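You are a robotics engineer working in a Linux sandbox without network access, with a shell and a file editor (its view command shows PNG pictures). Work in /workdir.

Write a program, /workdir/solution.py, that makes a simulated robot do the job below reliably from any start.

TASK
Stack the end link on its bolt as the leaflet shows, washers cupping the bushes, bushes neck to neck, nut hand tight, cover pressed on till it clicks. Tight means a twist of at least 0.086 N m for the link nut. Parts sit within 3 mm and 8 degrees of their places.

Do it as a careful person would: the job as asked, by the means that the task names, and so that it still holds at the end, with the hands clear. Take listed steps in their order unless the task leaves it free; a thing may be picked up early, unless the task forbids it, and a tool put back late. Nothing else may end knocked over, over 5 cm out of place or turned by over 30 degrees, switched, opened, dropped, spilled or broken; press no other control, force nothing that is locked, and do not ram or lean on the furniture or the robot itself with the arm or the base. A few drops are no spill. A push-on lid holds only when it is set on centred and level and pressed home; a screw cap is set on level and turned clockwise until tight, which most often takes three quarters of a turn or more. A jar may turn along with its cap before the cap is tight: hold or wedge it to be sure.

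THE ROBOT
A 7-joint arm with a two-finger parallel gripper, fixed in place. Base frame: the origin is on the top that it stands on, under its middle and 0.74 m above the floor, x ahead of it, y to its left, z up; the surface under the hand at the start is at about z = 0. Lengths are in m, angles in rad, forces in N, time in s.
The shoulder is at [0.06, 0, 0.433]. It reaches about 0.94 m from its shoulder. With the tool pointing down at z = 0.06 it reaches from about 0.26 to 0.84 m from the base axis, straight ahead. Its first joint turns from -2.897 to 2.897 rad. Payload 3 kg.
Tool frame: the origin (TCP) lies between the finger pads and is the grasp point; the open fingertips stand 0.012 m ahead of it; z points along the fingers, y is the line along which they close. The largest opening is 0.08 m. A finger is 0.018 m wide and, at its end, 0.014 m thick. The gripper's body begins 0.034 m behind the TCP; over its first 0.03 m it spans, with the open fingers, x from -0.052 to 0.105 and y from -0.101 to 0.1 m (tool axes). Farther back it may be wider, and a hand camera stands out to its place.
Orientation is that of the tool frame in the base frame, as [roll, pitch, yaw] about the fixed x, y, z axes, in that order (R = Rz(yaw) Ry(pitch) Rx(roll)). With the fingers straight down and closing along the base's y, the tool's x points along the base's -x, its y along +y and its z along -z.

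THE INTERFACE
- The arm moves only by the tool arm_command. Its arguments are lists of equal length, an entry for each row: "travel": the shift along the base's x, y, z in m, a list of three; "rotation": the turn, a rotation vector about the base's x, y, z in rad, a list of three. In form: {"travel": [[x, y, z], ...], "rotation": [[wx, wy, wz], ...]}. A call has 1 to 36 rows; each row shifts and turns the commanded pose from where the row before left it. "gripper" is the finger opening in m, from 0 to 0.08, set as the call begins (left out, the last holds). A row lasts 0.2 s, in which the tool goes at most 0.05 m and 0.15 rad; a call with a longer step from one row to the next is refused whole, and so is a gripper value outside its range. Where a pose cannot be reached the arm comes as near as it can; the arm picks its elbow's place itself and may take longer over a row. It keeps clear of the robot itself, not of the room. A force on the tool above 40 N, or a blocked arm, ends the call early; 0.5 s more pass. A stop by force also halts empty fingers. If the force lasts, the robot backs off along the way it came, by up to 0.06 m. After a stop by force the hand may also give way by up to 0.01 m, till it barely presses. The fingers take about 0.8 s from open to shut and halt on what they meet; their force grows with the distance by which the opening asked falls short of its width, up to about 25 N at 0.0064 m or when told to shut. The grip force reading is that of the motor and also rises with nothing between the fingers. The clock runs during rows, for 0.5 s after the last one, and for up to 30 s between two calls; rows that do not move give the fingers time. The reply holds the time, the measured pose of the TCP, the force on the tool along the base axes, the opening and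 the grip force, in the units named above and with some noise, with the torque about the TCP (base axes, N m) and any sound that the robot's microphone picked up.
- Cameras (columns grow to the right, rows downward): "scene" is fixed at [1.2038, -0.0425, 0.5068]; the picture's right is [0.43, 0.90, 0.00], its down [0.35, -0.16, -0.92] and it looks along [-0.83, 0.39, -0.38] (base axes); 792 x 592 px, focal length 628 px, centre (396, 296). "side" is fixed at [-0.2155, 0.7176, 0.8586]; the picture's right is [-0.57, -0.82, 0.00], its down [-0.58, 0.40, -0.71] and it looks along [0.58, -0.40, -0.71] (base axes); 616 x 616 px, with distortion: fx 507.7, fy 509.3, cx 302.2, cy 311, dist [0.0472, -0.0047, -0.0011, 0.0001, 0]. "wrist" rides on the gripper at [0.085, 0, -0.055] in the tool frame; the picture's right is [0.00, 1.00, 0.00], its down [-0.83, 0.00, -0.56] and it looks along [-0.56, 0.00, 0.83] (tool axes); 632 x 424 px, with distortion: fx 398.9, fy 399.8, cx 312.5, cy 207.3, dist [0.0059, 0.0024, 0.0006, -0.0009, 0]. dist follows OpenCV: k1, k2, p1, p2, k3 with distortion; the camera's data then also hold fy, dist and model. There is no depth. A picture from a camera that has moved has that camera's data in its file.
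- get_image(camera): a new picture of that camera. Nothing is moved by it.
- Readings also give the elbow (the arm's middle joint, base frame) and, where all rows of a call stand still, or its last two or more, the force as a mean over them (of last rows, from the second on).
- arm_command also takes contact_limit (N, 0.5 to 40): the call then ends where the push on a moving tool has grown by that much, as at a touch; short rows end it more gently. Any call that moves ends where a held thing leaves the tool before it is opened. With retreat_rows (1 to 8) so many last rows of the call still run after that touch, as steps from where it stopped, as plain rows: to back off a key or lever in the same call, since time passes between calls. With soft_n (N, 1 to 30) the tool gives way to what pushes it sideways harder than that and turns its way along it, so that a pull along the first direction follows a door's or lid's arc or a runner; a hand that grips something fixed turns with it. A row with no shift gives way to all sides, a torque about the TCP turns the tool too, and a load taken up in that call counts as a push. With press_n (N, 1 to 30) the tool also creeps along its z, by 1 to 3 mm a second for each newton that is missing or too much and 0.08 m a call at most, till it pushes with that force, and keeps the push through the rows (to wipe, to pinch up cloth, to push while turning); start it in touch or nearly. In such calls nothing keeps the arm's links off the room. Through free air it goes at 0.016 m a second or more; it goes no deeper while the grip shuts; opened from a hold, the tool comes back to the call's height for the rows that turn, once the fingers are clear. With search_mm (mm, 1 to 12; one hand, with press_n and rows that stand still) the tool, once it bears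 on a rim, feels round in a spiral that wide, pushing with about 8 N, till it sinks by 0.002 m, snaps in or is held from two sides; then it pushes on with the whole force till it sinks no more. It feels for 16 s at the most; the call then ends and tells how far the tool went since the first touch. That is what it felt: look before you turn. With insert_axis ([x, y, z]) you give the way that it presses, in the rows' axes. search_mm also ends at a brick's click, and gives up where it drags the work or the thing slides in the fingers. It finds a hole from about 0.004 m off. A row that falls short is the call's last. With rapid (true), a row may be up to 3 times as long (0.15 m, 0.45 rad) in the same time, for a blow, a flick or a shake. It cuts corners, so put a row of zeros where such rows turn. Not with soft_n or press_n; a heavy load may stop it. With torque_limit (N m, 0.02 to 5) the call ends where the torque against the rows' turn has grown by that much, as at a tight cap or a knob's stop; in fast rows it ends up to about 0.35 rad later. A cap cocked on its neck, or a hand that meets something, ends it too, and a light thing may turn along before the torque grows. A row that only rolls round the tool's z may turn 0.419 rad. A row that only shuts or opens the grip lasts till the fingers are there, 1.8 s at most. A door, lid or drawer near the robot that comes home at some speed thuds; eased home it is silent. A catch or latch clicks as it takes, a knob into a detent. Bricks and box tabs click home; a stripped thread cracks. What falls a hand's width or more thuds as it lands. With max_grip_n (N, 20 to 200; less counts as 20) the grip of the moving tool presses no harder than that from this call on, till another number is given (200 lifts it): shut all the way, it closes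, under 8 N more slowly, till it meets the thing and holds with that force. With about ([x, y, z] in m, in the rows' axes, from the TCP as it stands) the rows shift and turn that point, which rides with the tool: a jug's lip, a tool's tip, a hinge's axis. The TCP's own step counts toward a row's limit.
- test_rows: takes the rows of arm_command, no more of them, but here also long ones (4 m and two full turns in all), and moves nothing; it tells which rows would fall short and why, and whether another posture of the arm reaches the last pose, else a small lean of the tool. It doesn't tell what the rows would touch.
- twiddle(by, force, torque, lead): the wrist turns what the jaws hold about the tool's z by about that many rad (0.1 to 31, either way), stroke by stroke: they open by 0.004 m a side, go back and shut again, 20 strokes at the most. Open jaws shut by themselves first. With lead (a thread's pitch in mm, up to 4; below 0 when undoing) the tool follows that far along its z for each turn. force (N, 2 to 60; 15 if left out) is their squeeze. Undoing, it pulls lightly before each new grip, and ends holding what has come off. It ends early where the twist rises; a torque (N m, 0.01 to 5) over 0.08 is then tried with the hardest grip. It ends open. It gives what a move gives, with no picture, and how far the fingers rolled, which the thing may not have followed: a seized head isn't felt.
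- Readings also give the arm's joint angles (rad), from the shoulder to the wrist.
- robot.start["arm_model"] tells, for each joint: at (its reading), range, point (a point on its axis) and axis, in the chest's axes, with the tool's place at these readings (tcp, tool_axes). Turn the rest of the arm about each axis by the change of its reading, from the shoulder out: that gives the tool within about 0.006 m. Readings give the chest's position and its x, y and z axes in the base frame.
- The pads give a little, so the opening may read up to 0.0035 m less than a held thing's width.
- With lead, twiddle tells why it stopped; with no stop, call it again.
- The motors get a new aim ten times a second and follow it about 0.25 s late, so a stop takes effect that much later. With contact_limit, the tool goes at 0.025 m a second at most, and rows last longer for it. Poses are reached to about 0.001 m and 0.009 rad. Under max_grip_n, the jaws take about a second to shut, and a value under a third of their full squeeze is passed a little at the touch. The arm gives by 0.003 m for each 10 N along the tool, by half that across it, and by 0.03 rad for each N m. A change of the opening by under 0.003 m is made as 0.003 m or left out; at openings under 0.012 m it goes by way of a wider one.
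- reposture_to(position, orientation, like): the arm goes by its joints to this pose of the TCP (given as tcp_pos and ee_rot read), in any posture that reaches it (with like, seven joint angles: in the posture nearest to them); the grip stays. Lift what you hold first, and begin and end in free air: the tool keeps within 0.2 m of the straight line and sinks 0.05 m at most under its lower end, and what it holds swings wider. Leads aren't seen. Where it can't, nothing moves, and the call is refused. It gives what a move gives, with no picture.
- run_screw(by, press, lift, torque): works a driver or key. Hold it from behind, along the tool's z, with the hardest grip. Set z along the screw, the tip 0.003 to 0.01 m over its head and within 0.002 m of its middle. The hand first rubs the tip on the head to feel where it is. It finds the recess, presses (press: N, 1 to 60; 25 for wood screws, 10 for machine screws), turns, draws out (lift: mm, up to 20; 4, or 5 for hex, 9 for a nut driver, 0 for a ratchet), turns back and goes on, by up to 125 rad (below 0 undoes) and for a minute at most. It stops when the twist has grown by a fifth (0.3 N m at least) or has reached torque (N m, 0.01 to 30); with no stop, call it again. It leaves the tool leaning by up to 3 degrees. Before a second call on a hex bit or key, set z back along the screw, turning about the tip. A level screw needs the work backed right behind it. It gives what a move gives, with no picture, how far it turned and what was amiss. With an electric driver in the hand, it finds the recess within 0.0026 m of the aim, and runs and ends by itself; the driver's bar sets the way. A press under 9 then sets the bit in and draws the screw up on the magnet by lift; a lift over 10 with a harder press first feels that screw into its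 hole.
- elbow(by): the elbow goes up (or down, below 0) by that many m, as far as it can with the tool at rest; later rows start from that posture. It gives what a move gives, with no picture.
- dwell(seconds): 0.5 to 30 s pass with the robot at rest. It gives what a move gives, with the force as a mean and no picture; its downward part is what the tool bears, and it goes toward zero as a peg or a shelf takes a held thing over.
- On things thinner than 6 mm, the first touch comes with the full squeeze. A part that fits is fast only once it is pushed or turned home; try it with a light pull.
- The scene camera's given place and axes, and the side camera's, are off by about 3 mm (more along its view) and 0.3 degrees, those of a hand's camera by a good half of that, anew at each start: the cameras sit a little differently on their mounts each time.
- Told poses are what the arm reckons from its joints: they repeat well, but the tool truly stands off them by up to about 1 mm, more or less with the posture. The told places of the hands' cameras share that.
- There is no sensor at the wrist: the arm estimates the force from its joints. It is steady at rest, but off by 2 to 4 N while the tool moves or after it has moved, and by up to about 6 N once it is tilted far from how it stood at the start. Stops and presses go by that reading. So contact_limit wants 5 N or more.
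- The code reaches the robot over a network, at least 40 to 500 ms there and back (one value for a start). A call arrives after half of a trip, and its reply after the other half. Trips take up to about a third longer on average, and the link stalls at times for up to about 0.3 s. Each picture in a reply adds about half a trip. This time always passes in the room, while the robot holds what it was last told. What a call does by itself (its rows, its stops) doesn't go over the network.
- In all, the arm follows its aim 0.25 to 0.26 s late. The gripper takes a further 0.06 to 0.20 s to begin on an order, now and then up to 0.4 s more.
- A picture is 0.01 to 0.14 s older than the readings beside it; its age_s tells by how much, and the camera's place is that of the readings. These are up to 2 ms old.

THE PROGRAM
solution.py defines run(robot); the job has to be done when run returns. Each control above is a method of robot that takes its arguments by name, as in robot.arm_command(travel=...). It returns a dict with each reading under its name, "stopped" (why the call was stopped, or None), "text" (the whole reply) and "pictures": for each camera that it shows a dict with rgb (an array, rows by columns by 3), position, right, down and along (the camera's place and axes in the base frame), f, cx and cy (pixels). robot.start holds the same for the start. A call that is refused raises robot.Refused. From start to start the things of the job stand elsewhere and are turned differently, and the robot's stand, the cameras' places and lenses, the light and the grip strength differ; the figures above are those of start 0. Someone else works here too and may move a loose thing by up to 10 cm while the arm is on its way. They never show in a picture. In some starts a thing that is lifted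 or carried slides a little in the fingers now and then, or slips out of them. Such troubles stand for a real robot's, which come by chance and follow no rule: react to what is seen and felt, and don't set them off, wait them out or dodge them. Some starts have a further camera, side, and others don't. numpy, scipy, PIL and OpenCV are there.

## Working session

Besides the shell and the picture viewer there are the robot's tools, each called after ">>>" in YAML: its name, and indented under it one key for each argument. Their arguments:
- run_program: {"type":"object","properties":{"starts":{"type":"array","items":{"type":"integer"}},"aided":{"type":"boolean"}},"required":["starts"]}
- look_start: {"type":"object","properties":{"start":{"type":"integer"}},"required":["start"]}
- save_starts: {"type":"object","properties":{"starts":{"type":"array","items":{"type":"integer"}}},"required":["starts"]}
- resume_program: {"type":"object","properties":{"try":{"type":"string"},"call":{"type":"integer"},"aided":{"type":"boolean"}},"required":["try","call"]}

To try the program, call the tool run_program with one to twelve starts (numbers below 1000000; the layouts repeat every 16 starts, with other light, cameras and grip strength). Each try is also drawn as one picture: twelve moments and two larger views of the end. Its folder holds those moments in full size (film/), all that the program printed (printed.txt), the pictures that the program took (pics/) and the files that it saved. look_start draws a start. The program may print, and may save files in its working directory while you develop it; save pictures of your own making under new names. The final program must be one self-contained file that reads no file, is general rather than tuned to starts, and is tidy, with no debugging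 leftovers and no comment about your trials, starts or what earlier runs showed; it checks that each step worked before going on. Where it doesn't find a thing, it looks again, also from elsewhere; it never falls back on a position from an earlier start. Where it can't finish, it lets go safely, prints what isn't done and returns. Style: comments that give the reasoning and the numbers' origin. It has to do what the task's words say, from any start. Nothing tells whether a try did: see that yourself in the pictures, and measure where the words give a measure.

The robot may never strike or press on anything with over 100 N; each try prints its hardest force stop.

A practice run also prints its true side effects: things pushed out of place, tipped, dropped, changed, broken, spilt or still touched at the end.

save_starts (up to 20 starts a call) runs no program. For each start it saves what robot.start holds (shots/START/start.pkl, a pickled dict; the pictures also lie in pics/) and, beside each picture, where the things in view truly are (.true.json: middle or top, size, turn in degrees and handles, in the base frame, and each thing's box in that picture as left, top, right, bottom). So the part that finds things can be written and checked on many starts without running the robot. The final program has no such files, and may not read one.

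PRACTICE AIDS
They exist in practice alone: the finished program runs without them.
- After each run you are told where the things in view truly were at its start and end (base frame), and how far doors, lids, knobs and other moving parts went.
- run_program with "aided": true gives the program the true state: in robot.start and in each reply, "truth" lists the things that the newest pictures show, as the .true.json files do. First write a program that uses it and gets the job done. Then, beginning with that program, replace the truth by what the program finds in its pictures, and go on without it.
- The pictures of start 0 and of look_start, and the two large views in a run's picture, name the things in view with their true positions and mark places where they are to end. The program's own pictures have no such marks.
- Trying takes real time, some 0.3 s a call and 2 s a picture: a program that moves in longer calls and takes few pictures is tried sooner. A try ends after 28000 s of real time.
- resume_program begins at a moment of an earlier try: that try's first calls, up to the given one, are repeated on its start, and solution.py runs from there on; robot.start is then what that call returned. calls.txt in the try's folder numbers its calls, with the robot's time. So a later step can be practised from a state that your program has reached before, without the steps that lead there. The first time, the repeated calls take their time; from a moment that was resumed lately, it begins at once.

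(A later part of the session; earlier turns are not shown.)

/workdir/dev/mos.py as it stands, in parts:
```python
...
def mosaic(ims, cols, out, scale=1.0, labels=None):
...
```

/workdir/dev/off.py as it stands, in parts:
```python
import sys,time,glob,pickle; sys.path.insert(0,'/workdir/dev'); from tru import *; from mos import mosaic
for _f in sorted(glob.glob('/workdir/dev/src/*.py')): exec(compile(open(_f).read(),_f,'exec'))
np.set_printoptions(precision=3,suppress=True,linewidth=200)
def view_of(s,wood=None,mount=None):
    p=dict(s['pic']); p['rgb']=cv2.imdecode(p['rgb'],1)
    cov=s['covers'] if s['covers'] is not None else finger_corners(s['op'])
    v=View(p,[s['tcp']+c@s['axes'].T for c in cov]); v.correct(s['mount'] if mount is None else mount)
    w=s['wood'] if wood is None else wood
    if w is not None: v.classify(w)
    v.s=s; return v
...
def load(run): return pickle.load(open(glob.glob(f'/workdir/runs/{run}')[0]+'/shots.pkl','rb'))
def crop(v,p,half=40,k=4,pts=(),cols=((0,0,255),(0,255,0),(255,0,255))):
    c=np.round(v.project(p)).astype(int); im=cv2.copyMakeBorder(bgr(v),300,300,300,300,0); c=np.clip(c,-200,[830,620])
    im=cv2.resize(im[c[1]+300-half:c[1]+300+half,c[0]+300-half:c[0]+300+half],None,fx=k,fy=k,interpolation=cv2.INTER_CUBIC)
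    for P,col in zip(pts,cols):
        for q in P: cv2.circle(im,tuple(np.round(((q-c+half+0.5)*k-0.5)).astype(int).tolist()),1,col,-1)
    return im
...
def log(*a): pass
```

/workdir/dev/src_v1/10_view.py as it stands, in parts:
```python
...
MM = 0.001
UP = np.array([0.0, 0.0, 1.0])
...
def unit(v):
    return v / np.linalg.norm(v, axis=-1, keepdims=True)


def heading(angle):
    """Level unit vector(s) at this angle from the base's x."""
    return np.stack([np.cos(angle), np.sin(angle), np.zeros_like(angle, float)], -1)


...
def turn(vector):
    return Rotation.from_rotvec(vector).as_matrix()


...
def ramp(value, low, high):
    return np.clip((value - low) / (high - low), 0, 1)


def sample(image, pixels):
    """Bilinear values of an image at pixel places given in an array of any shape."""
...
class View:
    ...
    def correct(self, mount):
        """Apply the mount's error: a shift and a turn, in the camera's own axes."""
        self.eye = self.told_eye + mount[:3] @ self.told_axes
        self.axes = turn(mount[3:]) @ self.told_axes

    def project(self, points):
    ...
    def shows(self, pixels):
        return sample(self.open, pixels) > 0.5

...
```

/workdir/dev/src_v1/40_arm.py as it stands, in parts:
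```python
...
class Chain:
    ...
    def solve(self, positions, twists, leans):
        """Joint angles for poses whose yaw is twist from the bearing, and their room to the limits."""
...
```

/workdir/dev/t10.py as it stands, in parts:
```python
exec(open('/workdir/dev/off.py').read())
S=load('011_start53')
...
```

View /workdir/dev/m.png

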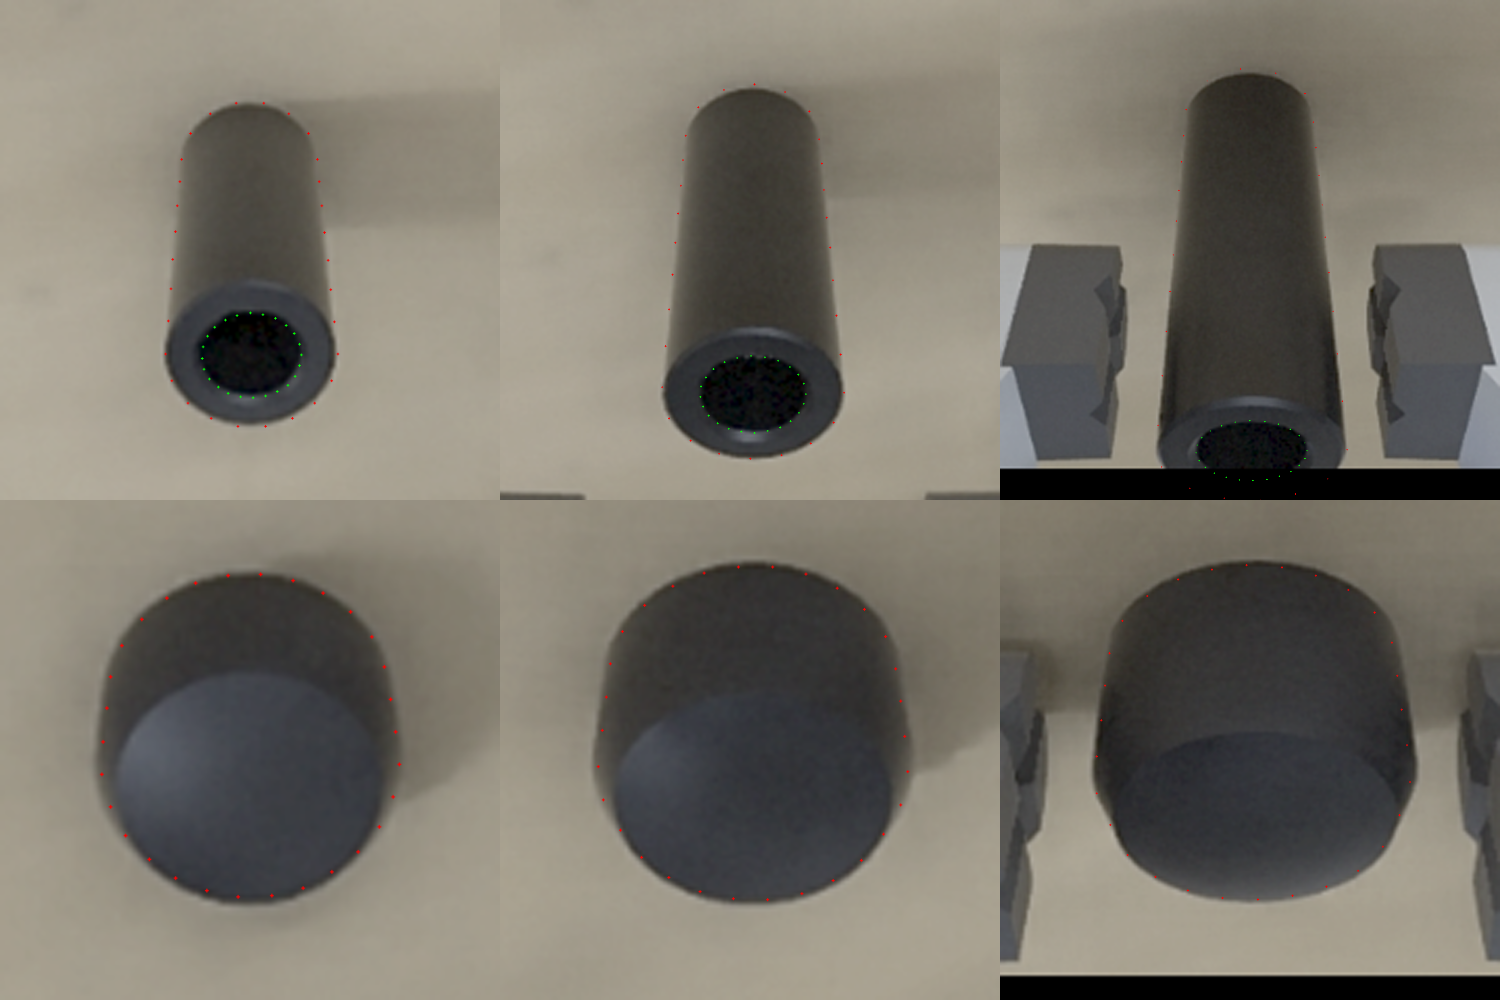

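View /workdir/dev/m2.png

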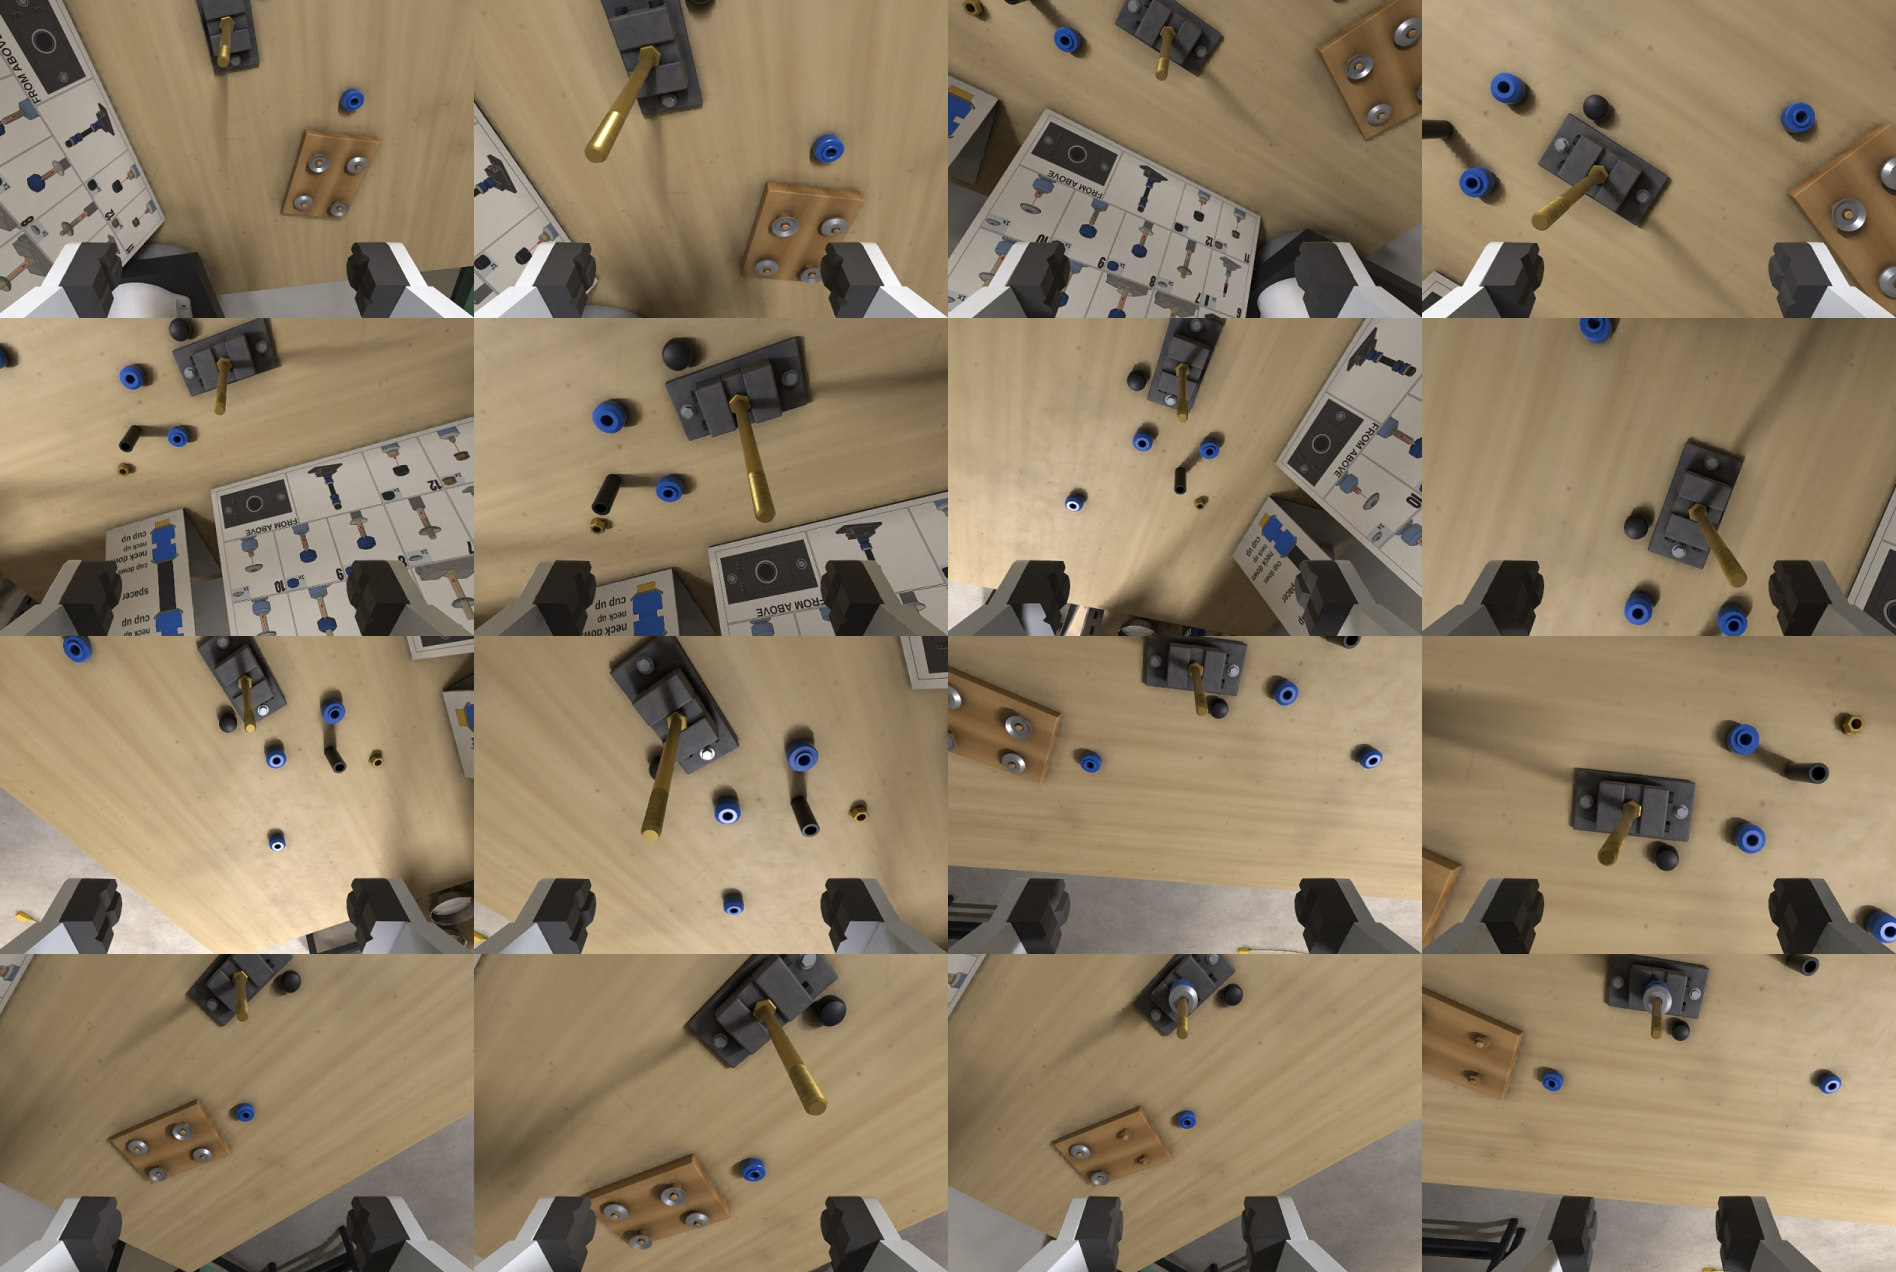

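```bash
cd /workdir; cat > dev/src/20_fit.py <<'EOF'


# ---------------------------------------------------------------- shapes and their fit to pictures

class Shape:
    """A part that is round about its own z axis, with its origin half way up.

    profile is its half section: corners (radius, z) in mm, out along the foot and back along the top.
    Above the height hexagon its outside has six flats, and radius is half the width across them.
    width is the opening that holding it reads, grip how far along its axis the TCP takes it.
    """

    def __init__(self, name, material, profile, width=0.0, grip=0.0, hexagon=np.inf, hidden_below=-1.0):
        self.name, self.material, self.width, self.grip = name, material, width, grip
        profile = np.array(profile, float)
        self.radius, self.height = MM * profile.max(0)
        self.hexagon, self.hidden_below = MM * hexagon - self.height / 2, MM * hidden_below - self.height / 2
        rings = MM * (profile[:, :1, None] * heading(np.arange(48) * np.pi / 24) + profile[:, 1:, None] * UP)
        rings -= self.height / 2 * UP
        rings[..., :2] /= self.flattening(rings)[..., None]
        self.corners = rings.reshape(-1, 3)
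        # Where the profile bends by 25 degrees or more, the shading breaks and a crease shows.
        sides = unit(np.roll(profile, -1, 0) - profile)
        sharp = (np.sum(sides * np.roll(sides, 1, 0), 1) < 0.9) & (profile[:, 0] > 0)
        self.ring_points = rings[sharp, 1::2].reshape(-1, 3)
        self.ring_tangents = unit(np.roll(rings, -1, 1) - np.roll(rings, 1, 1) + 1e-12)[sharp, 1::2].reshape(-1, 3)
        # The section, mirrored and with a margin, as a map of depths with 10 cells to the mm.
        solid = np.zeros((int(1e4 * self.height) + 40, 400), np.uint8)
        cv2.fillPoly(solid, [np.int32(np.round(10 * profile * [side, 1] + [200, 20])) for side in (-1, 1)], 1)
        self.depths = 0.1 * MM * (cv2.distanceTransform(solid, cv2.DIST_L2, 3) - cv2.distanceTransform(1 - solid, cv2.DIST_L2, 3))

    def flattening(self, points):
        """The factor that brings points of the hexagon onto its inner circle; 1 elsewhere and in the bore."""
        angle = np.arctan2(points[..., 1], points[..., 0]) % (np.pi / 3) - np.pi / 6
        return np.where((points[..., 2] > self.hexagon) & (np.hypot(points[..., 0], points[..., 1]) > 6.5 * MM), np.cos(angle), 1)

    def depth(self, points):
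        """How far inside the material these points are."""
        radius = np.hypot(points[..., 0], points[..., 1]) * self.flattening(points)
        return sample(self.depths, 1e4 * np.stack([radius, points[..., 2] + self.height / 2], -1) + [200, 20])

    def outline(self, view, position, axes, count=60):
        """Points spread evenly round the hull that the view has of it, and the hull's direction there."""
        pixels = view.project(position + self.corners @ axes.T)
        loop = cv2.convexHull(pixels.astype(np.float32), returnPoints=False)[:, 0]
        loop = np.r_[loop, loop[0]]
        length = np.r_[0, np.cumsum(np.linalg.norm(np.diff(pixels[loop], axis=0), axis=1) + 1e-6)]
        marks = np.interp(np.arange(count) * length[-1] / count, length, np.arange(len(loop)))
        first, second = self.corners[loop[marks.astype(int)]], self.corners[loop[marks.astype(int) + 1]]
        return first + (marks % 1)[:, None] * (second - first), unit(second - first + 1e-9)

    def creases(self, view, position, axes):
        """The points of its creases that its own body doesn't hide, and their directions."""
        toward = unit((view.eye - position) @ axes - self.ring_points)
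        steps = MM * np.r_[0.5, 1, 1.5, 2:10, 10:40:2]
        clear = self.depth(self.ring_points[:, None] + steps[:, None] * toward[:, None]).max(1) < 0.15 * MM
        return self.ring_points[clear], self.ring_tangents[clear]


class Edges:
    """A shape's edge points, each with the likeliest edge of the picture within reach pixels."""

    def __init__(self, view, shape, position, axes, reach, creases=True):
        points, tangents = shape.outline(view, position, axes)
        count = len(points)
        if creases:
            points, tangents = np.concatenate([(points, tangents), shape.creases(view, position, axes)], 1)
        pixels = view.project(position + points @ axes.T)
        along = unit(view.project(position + (points + 0.1 * MM * tangents) @ axes.T) - pixels + 1e-9)
        normals, outer = np.c_[along[:, 1], -along[:, 0]], np.arange(len(points)) < count   # outward, as the hull runs anticlockwise
        # The hull isn't an edge where it bridges a hollow, and a crease next to the hull is lost in it.
        inward = np.sum((pixels[:count] - pixels[:, None]) * normals[:count], 2).min(1)
        keep = np.where(outer, shape.depth(points) > -0.25 * MM, inward > 2) & (points[:, 2] > shape.hidden_below)
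        self.view, self.points, self.outer, self.normals, pixels = view, points[keep], outer[keep], normals[keep], pixels[keep]

        offsets = np.arange(-reach - 2.5, reach + 2.51, 0.5)
        lines = pixels[:, None] + offsets[:, None] * self.normals[:, None]
        colour, mask = sample(view.smooth, lines), sample(view.masks[shape.material], lines)
        step = np.linalg.norm(colour[:, 6:-2] - colour[:, 2:-6], axis=2)    # change over 2 px
        leaves = np.clip(mask[:, :-8] - mask[:, 8:], 0, 1)                  # the material ends here
        worth = np.sqrt(step) * np.where(self.outer[:, None], 0.3 + leaves, 1) * np.exp(-0.5 * (offsets[4:-4] / reach) ** 2)
        before, middle, after = step[:, :-2], step[:, 1:-1], step[:, 2:]
        worth = worth[:, 1:-1] * ((middle >= before) & (middle > after))
        peak = np.arange(len(pixels)), np.argmax(worth, 1)
        fine = 0.25 * (after - before)[peak] / np.maximum((2 * middle - before - after)[peak], 1e-6)
        self.found = pixels + self.normals * (offsets[5:-5][peak[1]] + np.clip(fine, -0.5, 0.5))[:, None]
        self.seen = view.shows(pixels)
        # The grain makes steps of up to about 3 grey levels.
        self.strength = self.seen * (worth[peak] > 0) * ramp(middle[peak], 2, 12)

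    def errors(self, position, axes, bias):
        """In pixels; bias is how much wider than life the outline shows."""
        return np.sum((self.view.project(position + self.points @ axes.T) - self.found) * self.normals, 1) + bias * self.outer


class Fit:
    """The pose of a shape that suits the edges in some views best.

    spread holds how far the guess may be off: three shifts and three turns, along the columns of
    frame and about pivot. With mount_spread the error of the camera's mount is fitted too. score is
    the share of the shape's outline that the pictures bear out, crease_score that of its creases.
    """

    def __init__(self, views, shape, position, spread, axes=np.eye(3), frame=np.eye(3), pivot=None,
                 reaches=(10, 5, 3, 2), mount_spread=None):
        sigma = np.r_[spread, 0.3, np.zeros(6) if mount_spread is None else mount_spread]
        free = np.eye(13)[sigma > 0]
        self.shape, pivot = shape, position if pivot is None else pivot

        def take(x):
            x = x * sigma
            rotation = turn(frame @ x[3:6])
            self.position, self.axes = pivot + frame @ x[:3] + rotation @ (position - pivot), rotation @ axes
            self.bias, self.mount = x[6], x[7:]
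            if mount_spread is not None:
                for view in views:
                    view.correct(self.mount)

        def errors(x):
            take(x)
            return np.concatenate([e.errors(self.position, self.axes, self.bias) for e in edges])

        x = np.zeros(13)
        for reach in reaches:
            take(x)
            # Creases lie close together, so they are matched only once the outline sits.
            edges = [Edges(view, shape, self.position, self.axes, reach, creases=reach <= 3) for view in views]
            strength = np.concatenate([e.strength for e in edges])
            slopes = (np.array([errors(x + 1e-3 * d) for d in free]) - errors(x)) / 1e-3
            for _ in range(4):
                # Neighbouring points err together, so each counts as if it were 1.2 px uncertain.
                misfit = errors(x)
                weighted = slopes * strength / (1 + (misfit / (0.3 * reach)) ** 2) / 1.2 ** 2
                x -= np.linalg.solve(weighted @ slopes.T + np.eye(len(free)), weighted @ misfit + free @ x) @ free
        borne_out = strength * np.exp(-0.5 * (errors(x) / 0.6) ** 2)
        seen, outer = np.concatenate([(e.seen, e.outer) for e in edges], 1)
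        self.score = borne_out[outer].sum() / max(seen[outer].sum(), 20)
        self.crease_score = borne_out[~outer].sum() / max(seen[~outer].sum(), 10)
        self.edges = edges  #D


# The kit's sections, fitted to close wrist pictures. The washer is drawn cup up, the bush neck up.
BOLT = Shape("bolt", "brass", [(0, 0), (4.3, 0), (4.75, 125), (4.75, 176), (3.75, 178.5), (0, 178.5)], hidden_below=50)
WASHER = Shape("washer", "steel", [(5.3, 0), (10.7, 0), (15.9, 3.5), (15.9, 5.5), (10.7, 2), (5.3, 2)], 0.0306, 1.75 * MM)
BUSH = Shape("bush", "blue", [(5.1, 0.9), (6, 0), (10.4, 0), (14.7, 4.2), (14.7, 15), (13.8, 16), (9.3, 16), (9.3, 18.4),
                              (8.7, 19), (6, 19), (5.1, 18.1)], 0.0294)
SPACER = Shape("spacer", "black", [(5.2, 0.6), (5.8, 0), (9, 0), (9.5, 0.5), (9.5, 49.5), (9, 50), (5.8, 50), (5.2, 49.4)], 0.0189, 15 * MM)
NUT = Shape("nut", "brass", [(4.9, 0), (10, 0), (10, 1.5), (9.5, 2), (8.5, 2.8), (8.5, 10.2), (7.7, 11), (4.9, 11)], 0.0166, 10 * MM, 2.5)
COVER = Shape("cover", "black", [(10.5, 0), (12.4, 0), (12.4, 11.5), (10.8, 14.9), (6, 16.7), (0, 17.3), (0, 15), (10.5, 11)], 0.025, 6.5 * MM)

# The leaflet's order: each part, whether its axis points up or down (0: either), and the height of its seat.
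STACK = [(WASHER, 1, 0.034), (BUSH, 1, 0.036), (BUSH, -1, 0.055), (WASHER, -1, 0.0705), (SPACER, 0, 0.076),
         (WASHER, 1, 0.126), (BUSH, 1, 0.128), (BUSH, -1, 0.147), (WASHER, -1, 0.1625), (NUT, 1, 0.168), (COVER, 1, 0.170)]
EOF
cat > dev/inst.py <<'EOF'
# instances with close views from the 011 runs: (shape name, way, foot position, shots)
import re
def instances():
    out=[]
    for st in (48,51,53,55):
        S=load(f'011_start{st}'); lines=open(f'/workdir/runs/011_start{st}/log.txt').read().split('\n')
        surv=[]
        for l in lines:
            m=re.match(r'\[21\]     (.*) \[(.*)\] (\S+) (\S+)',l)
            if m: surv.append((m[1],np.array(m[2].split(),float),float(m[4])))
        for l in lines:
            m=re.match(r'\[(\d+)\] down 0.0 (.*?) \[(.*?)\]',l)
            if m:
                i=int(m[1])-1; p=np.array(m[3].split(),float)*MM
                n,_,mar=min(surv,key=lambda s:np.linalg.norm(s[1][:2]-p[:2])); name=m[2].split(',')[0]
                way=1
                if name=='washer': way=1 if 'up' in n else -1
                if name=='bush': way=-1 if ('down' in n and mar>0.1) else 1
                out.append((name,way,p,st,[S[j] for j in (i-2,i-1,i)],[S[i+2]] if S[i+2]['tag']=='measure_hold' else [], S[7:21], S[i]['mount']))
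    return out
EOF
cat > dev/t11.py <<'EOF'
exec(open('/workdir/dev/off.py').read().replace("sorted(glob.glob('/workdir/dev/src/*.py'))","sorted(glob.glob('/workdir/dev/src/*.py'))[:2]+['/workdir/dev/src/40_arm.py']"))
exec(open('/workdir/dev/inst.py').read())
SH={s.name:s for s in (WASHER,BUSH,SPACER,NUT,COVER)}
FLIP=np.diag([1.,-1,-1])
I=instances()
for name,way,p,st,shots,held,surv,mount in I:
    sh=SH[name]; V=[view_of(s) for s in shots]
    t=time.time(); r=[]
    for w in (way,-way):
        f=max((Fit(V,sh,p+UP*sh.height/2,[2*MM]*3+[0,0,0.2*(sh is NUT)],turn(a*UP)@(np.eye(3) if w>0 else FLIP),reaches=(8,4,3,2)) for a in ((0,.35,.7) if sh is NUT else (0,))),key=lambda f:f.score)
        r.append('%.2f %.2f z %.1f bias %.2f'%(f.score,f.crease_score,(f.position[2]-sh.height/2)*1000,f.bias))
    print(st,name,way,r,'%.2f'%(time.time()-t))
EOF
python3 dev/t11.py
```

```text
48 washer 1 ['0.82 0.41 z 29.7 bias 0.41', '0.67 0.10 z 32.3 bias 0.46'] 0.04
48 bush 1 ['0.72 0.37 z -0.1 bias 0.45', '0.68 0.40 z -0.1 bias 0.54'] 0.04
48 bush -1 ['0.73 0.49 z -0.4 bias 0.54', '0.64 0.26 z -0.1 bias 0.52'] 0.04
48 washer 1 ['0.51 0.12 z 25.4 bias -0.59', '0.60 0.45 z 26.3 bias 0.14'] 0.03
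48 spacer 1 ['0.76 0.31 z 0.1 bias -0.53', '0.76 0.31 z 0.1 bias -0.53'] 0.04
48 washer 1 ['0.85 0.44 z 29.9 bias 0.34', '0.80 0.13 z 33.2 bias 0.38'] 0.04
48 bush 1 ['0.73 0.39 z 0.3 bias 0.46', '0.70 0.46 z 0.4 bias 0.53'] 0.04
51 washer 1 ['0.65 0.45 z 30.5 bias 0.07', '0.53 0.17 z 33.2 bias -0.05'] 0.03
51 bush 1 ['0.66 0.43 z 1.2 bias 0.34', '0.68 0.44 z 1.3 bias 0.40'] 0.04
51 bush -1 ['0.72 0.54 z 1.2 bias 0.58', '0.74 0.23 z 1.3 bias 0.52'] 0.04
51 washer 1 ['0.47 0.14 z 26.9 bias -0.44', '0.56 0.45 z 27.0 bias 0.13'] 0.03
53 washer 1 ['0.79 0.44 z 30.6 bias 0.04', '0.51 0.08 z 32.2 bias 0.50'] 0.03
53 bush 1 ['0.80 0.38 z 0.8 bias 0.30', '0.77 0.47 z 0.9 bias 0.36'] 0.04
53 bush -1 ['0.73 0.50 z 1.0 bias 0.40', '0.74 0.25 z 1.0 bias 0.39'] 0.04
53 washer 1 ['0.52 0.13 z 26.4 bias -0.77', '0.75 0.46 z 27.2 bias -0.00'] 0.03
53 spacer 1 ['0.81 0.34 z 0.5 bias -0.46', '0.81 0.34 z 0.5 bias -0.46'] 0.03
53 washer 1 ['0.82 0.50 z 30.7 bias -0.09', '0.76 0.12 z 34.1 bias -0.05'] 0.03
53 bush 1 ['0.59 0.39 z 0.4 bias 0.52', '0.47 0.34 z 0.2 bias 0.57'] 0.04
53 bush -1 ['0.77 0.52 z 0.8 bias 0.52', '0.74 0.25 z 0.8 bias 0.47'] 0.04
53 washer 1 ['0.54 0.12 z 26.1 bias -0.77', '0.75 0.49 z 27.0 bias -0.03'] 0.03
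53 nut 1 ['0.57 0.47 z 0.6 bias 0.38', '0.37 0.09 z -0.1 bias 0.24'] 0.10
53 cover 1 ['0.81 0.30 z 1.0 bias 0.59', '0.56 0.03 z -1.5 bias 0.20'] 0.03
55 washer 1 ['0.82 0.57 z 30.7 bias -0.22', '0.77 0.14 z 34.0 bias -0.15'] 0.04
55 washer 1 ['0.81 0.51 z 30.7 bias -0.26', '0.76 0.17 z 34.0 bias -0.16'] 0.03
55 bush 1 ['0.76 0.45 z 0.9 bias 0.28', '0.74 0.49 z 1.0 bias 0.33'] 0.04
55 bush -1 ['0.61 0.45 z 0.3 bias 0.43', '0.65 0.22 z 0.6 bias 0.45'] 0.04
55 washer 1 ['0.55 0.13 z 25.7 bias -0.70', '0.71 0.46 z 26.8 bias 0.09'] 0.03
55 spacer 1 ['0.86 0.36 z 0.4 bias -0.51', '0.86 0.36 z 0.4 bias -0.51'] 0.04
```

```bash
cd /workdir; sed -i "s/way=1 if 'up' in n else -1/way=-1 if 'down' in n else 1/" dev/inst.py
cat > dev/t12.py <<'EOF'
exec(open('/workdir/dev/off.py').read().replace("sorted(glob.glob('/workdir/dev/src/*.py'))","sorted(glob.glob('/workdir/dev/src/*.py'))[:2]+['/workdir/dev/src/40_arm.py']"))
exec(open('/workdir/dev/inst.py').read())
FLIP=np.diag([1.,-1,-1])
src=open('/workdir/dev/src/20_fit.py').read()
_S=Shape
class Shape(_S):
    def __init__(s,*a,**k): s.args=a; s.kw=k; _S.__init__(s,*a,**k)
exec(src[src.index('BOLT = Shape'):])
I=instances()
def tune(sh,its=6):
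    data=[[way,p+UP*sh.height/2,None,[view_of(s) for s in shots]] for name,way,p,st,shots,held,surv,mount in I if name==sh.name]
    prof=np.array(sh.args[2],float); n=len(prof); H=prof[:,1].max(); p0=prof.copy()
    for it in range(its):
        A=np.zeros((2*n,2*n)); b=np.zeros(2*n); sc=[]
        for d in data:
            way,pos,ax,V=d
            if ax is None: cands=[turn(a*UP)@(np.eye(3) if way>0 else FLIP) for a in ((0,.35,.7) if sh.name=='nut' else (0,))]
            else: cands=[ax]
            f=max((Fit(V,sh,pos,[2*MM]*3+[0,0,0.2*(sh.name=='nut')],a,reaches=(5,3,2,2)) for a in cands),key=lambda f:f.score); d[1],d[2]=f.position,f.axes
            sc.append((f.score,f.crease_score,f.bias))
            J=[];R=[];W=[];P=[]
            for k,e in enumerate(f.edges):
                pts=e.points; fl=sh.flattening(pts); rz=np.c_[np.hypot(pts[:,0],pts[:,1])*fl,pts[:,2]+sh.height/2]/MM
                a=prof; c=np.roll(prof,-1,0); t=np.clip(np.sum((rz[:,None]-a)*(c-a),2)/np.sum((c-a)**2,1),0,1)
                dist=np.linalg.norm(a+t[...,None]*(c-a)-rz[:,None],axis=2); i=dist.argmin(1); t=t[np.arange(len(i)),i]
                def dd(dv): return np.sum((e.view.project(f.position+(pts+dv)@f.axes.T)-e.view.project(f.position+pts@f.axes.T))*e.normals,1)/0.01
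                dr=dd(0.01*MM*unit(pts*[1,1,0])/fl[:,None]); dz=dd(0.01*MM*UP)
                j=np.zeros((len(i),n,2)); r=np.arange(len(i))
                for ii,w in ((i,1-t),((i+1)%n,t)): j[r,ii,0]+=w*dr; j[r,ii,1]+=w*dz
                pp=np.zeros((len(i),10)); pp[:,:3]=np.array([dd(0.01*MM*u) for u in np.eye(3)]).T; pp[:,3]=e.outer
                pp[:,4+2*k:6+2*k]=e.normals*0.5
                m=e.errors(f.position,f.axes,f.bias); J.append(j.reshape(len(i),-1)); R.append(m+f.bias*e.outer*-1); P.append(pp); W.append(e.strength/(1+(m/0.7)**2))
            J,R,W,P=map(np.concatenate,(J,R,W,P))
            PP=P.T@(P*W[:,None])+np.diag([.1,.1,.1,3]+[1]*6); JP=J.T@(P*W[:,None])
            A+=J.T@(J*W[:,None])-JP@np.linalg.solve(PP,JP.T); b+=J.T@(W*R)-JP@np.linalg.solve(PP,P.T@(W*R))
        pri=np.ones((n,2))*20; pri[(p0[:,1]==0)|(p0[:,1]==H),1]=1e7; pri[p0[:,0]==0,0]=1e7; pri=pri.ravel()
        dl=-np.linalg.solve(A+np.diag(pri),b+pri*(prof-p0).ravel()); prof=prof+dl.reshape(n,2)
        a=list(sh.args); a[2]=prof; sh=Shape(*a,**sh.kw)
        if it in (0,its-1): print(sh.name,len(data),np.mean(sc,0))
    print([tuple(x) for x in np.round(prof,2).tolist()]); print(np.round(np.diag(A).reshape(n,2)).tolist())
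    return sh,data
ims=[]
for sh in (WASHER,BUSH,SPACER,NUT,COVER):
    s2,data=tune(sh)
    for way in (1,-1):
        for w,pos,ax,V in data:
            if w==way:
                f=Fit(V,s2,pos,[MM]*3+[0]*3,ax,reaches=(2,)); 
                for k in (0,2):
                    e=f.edges[k]; v=V[k]; px=v.project(f.position+e.points@f.axes.T); v.rgb=np.uint8(255*(v.rgb/255.)**0.6)
                    ims.append(cv2.resize(crop(v,f.position,int((50,0,80)[k]*(1.4 if sh is SPACER else 1)),5,[px[e.outer],px[~e.outer]]),(480,480),interpolation=cv2.INTER_AREA))
                break
mosaic(ims,4,'dev/m.png',1)
EOF
python3 dev/t12.py
```

```text
washer 12 [0.746 0.475 0.058]
washer 12 [ 0.757  0.603 -0.019]
[(5.55, -0.0), (10.93, -0.0), (15.93, 3.47), (15.94, 5.5), (10.9, 1.94), (5.51, 2.02)]
[[2456.0, 907.0], [1558.0, 902.0], [2584.0, 1407.0], [2504.0, 1407.0], [1707.0, 932.0], [2969.0, 1119.0]]
bush 11 [0.707 0.449 0.436]
bush 11 [ 0.805  0.624 -0.062]
[(5.4, 1.04), (6.22, -0.0), (10.32, -0.0), (14.91, 3.83), (14.89, 15.01), (13.87, 16.03), (8.95, 15.98), (8.88, 18.32), (8.43, 19.0), (6.19, 19.0), (5.39, 17.95)]
[[1790.0, 758.0], [1652.0, 852.0], [1488.0, 952.0], [2969.0, 1158.0], [3066.0, 1128.0], [1729.0, 1586.0], [897.0, 503.0], [1511.0, 829.0], [1146.0, 776.0], [1987.0, 1224.0], [2084.0, 1057.0]]
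spacer 3 [ 0.81   0.337 -0.504]
spacer 3 [ 0.863  0.504 -0.258]
[(5.2, 0.6), (5.8, 0.0), (8.82, 0.0), (9.19, 0.53), (9.44, 50.03), (9.04, 50.0), (5.56, 50.0), (5.49, 49.76)]
[[0.0, 0.0], [0.0, 0.0], [17.0, 10.0], [356.0, 39.0], [864.0, 257.0], [1.0, 0.0], [1015.0, 265.0], [473.0, 126.0]]
nut 1 [0.566 0.477 0.344]
nut 1 [0.653 0.687 0.31 ]
[(5.16, 0.0), (10.32, 0.0), (10.35, 1.57), (9.5, 2.0), (8.49, 2.73), (8.45, 9.99), (7.52, 11.0), (5.15, 11.0)]
[[24.0, 12.0], [125.0, 78.0], [132.0, 66.0], [0.0, 0.0], [117.0, 54.0], [279.0, 117.0], [209.0, 134.0], [437.0, 170.0]]
cover 1 [0.808 0.299 0.585]
cover 1 [0.842 0.333 0.352]
[(10.5, 0.0), (12.58, 0.0), (12.55, 11.34), (10.81, 14.95), (6.0, 16.7), (0.0, 17.3), (0.0, 15.0), (10.5, 11.0)]
[[0.0, 0.0], [82.0, 36.0], [164.0, 13.0], [193.0, 56.0], [0.0, 0.0], [0.0, 0.0], [0.0, 0.0], [0.0, 0.0]]
```

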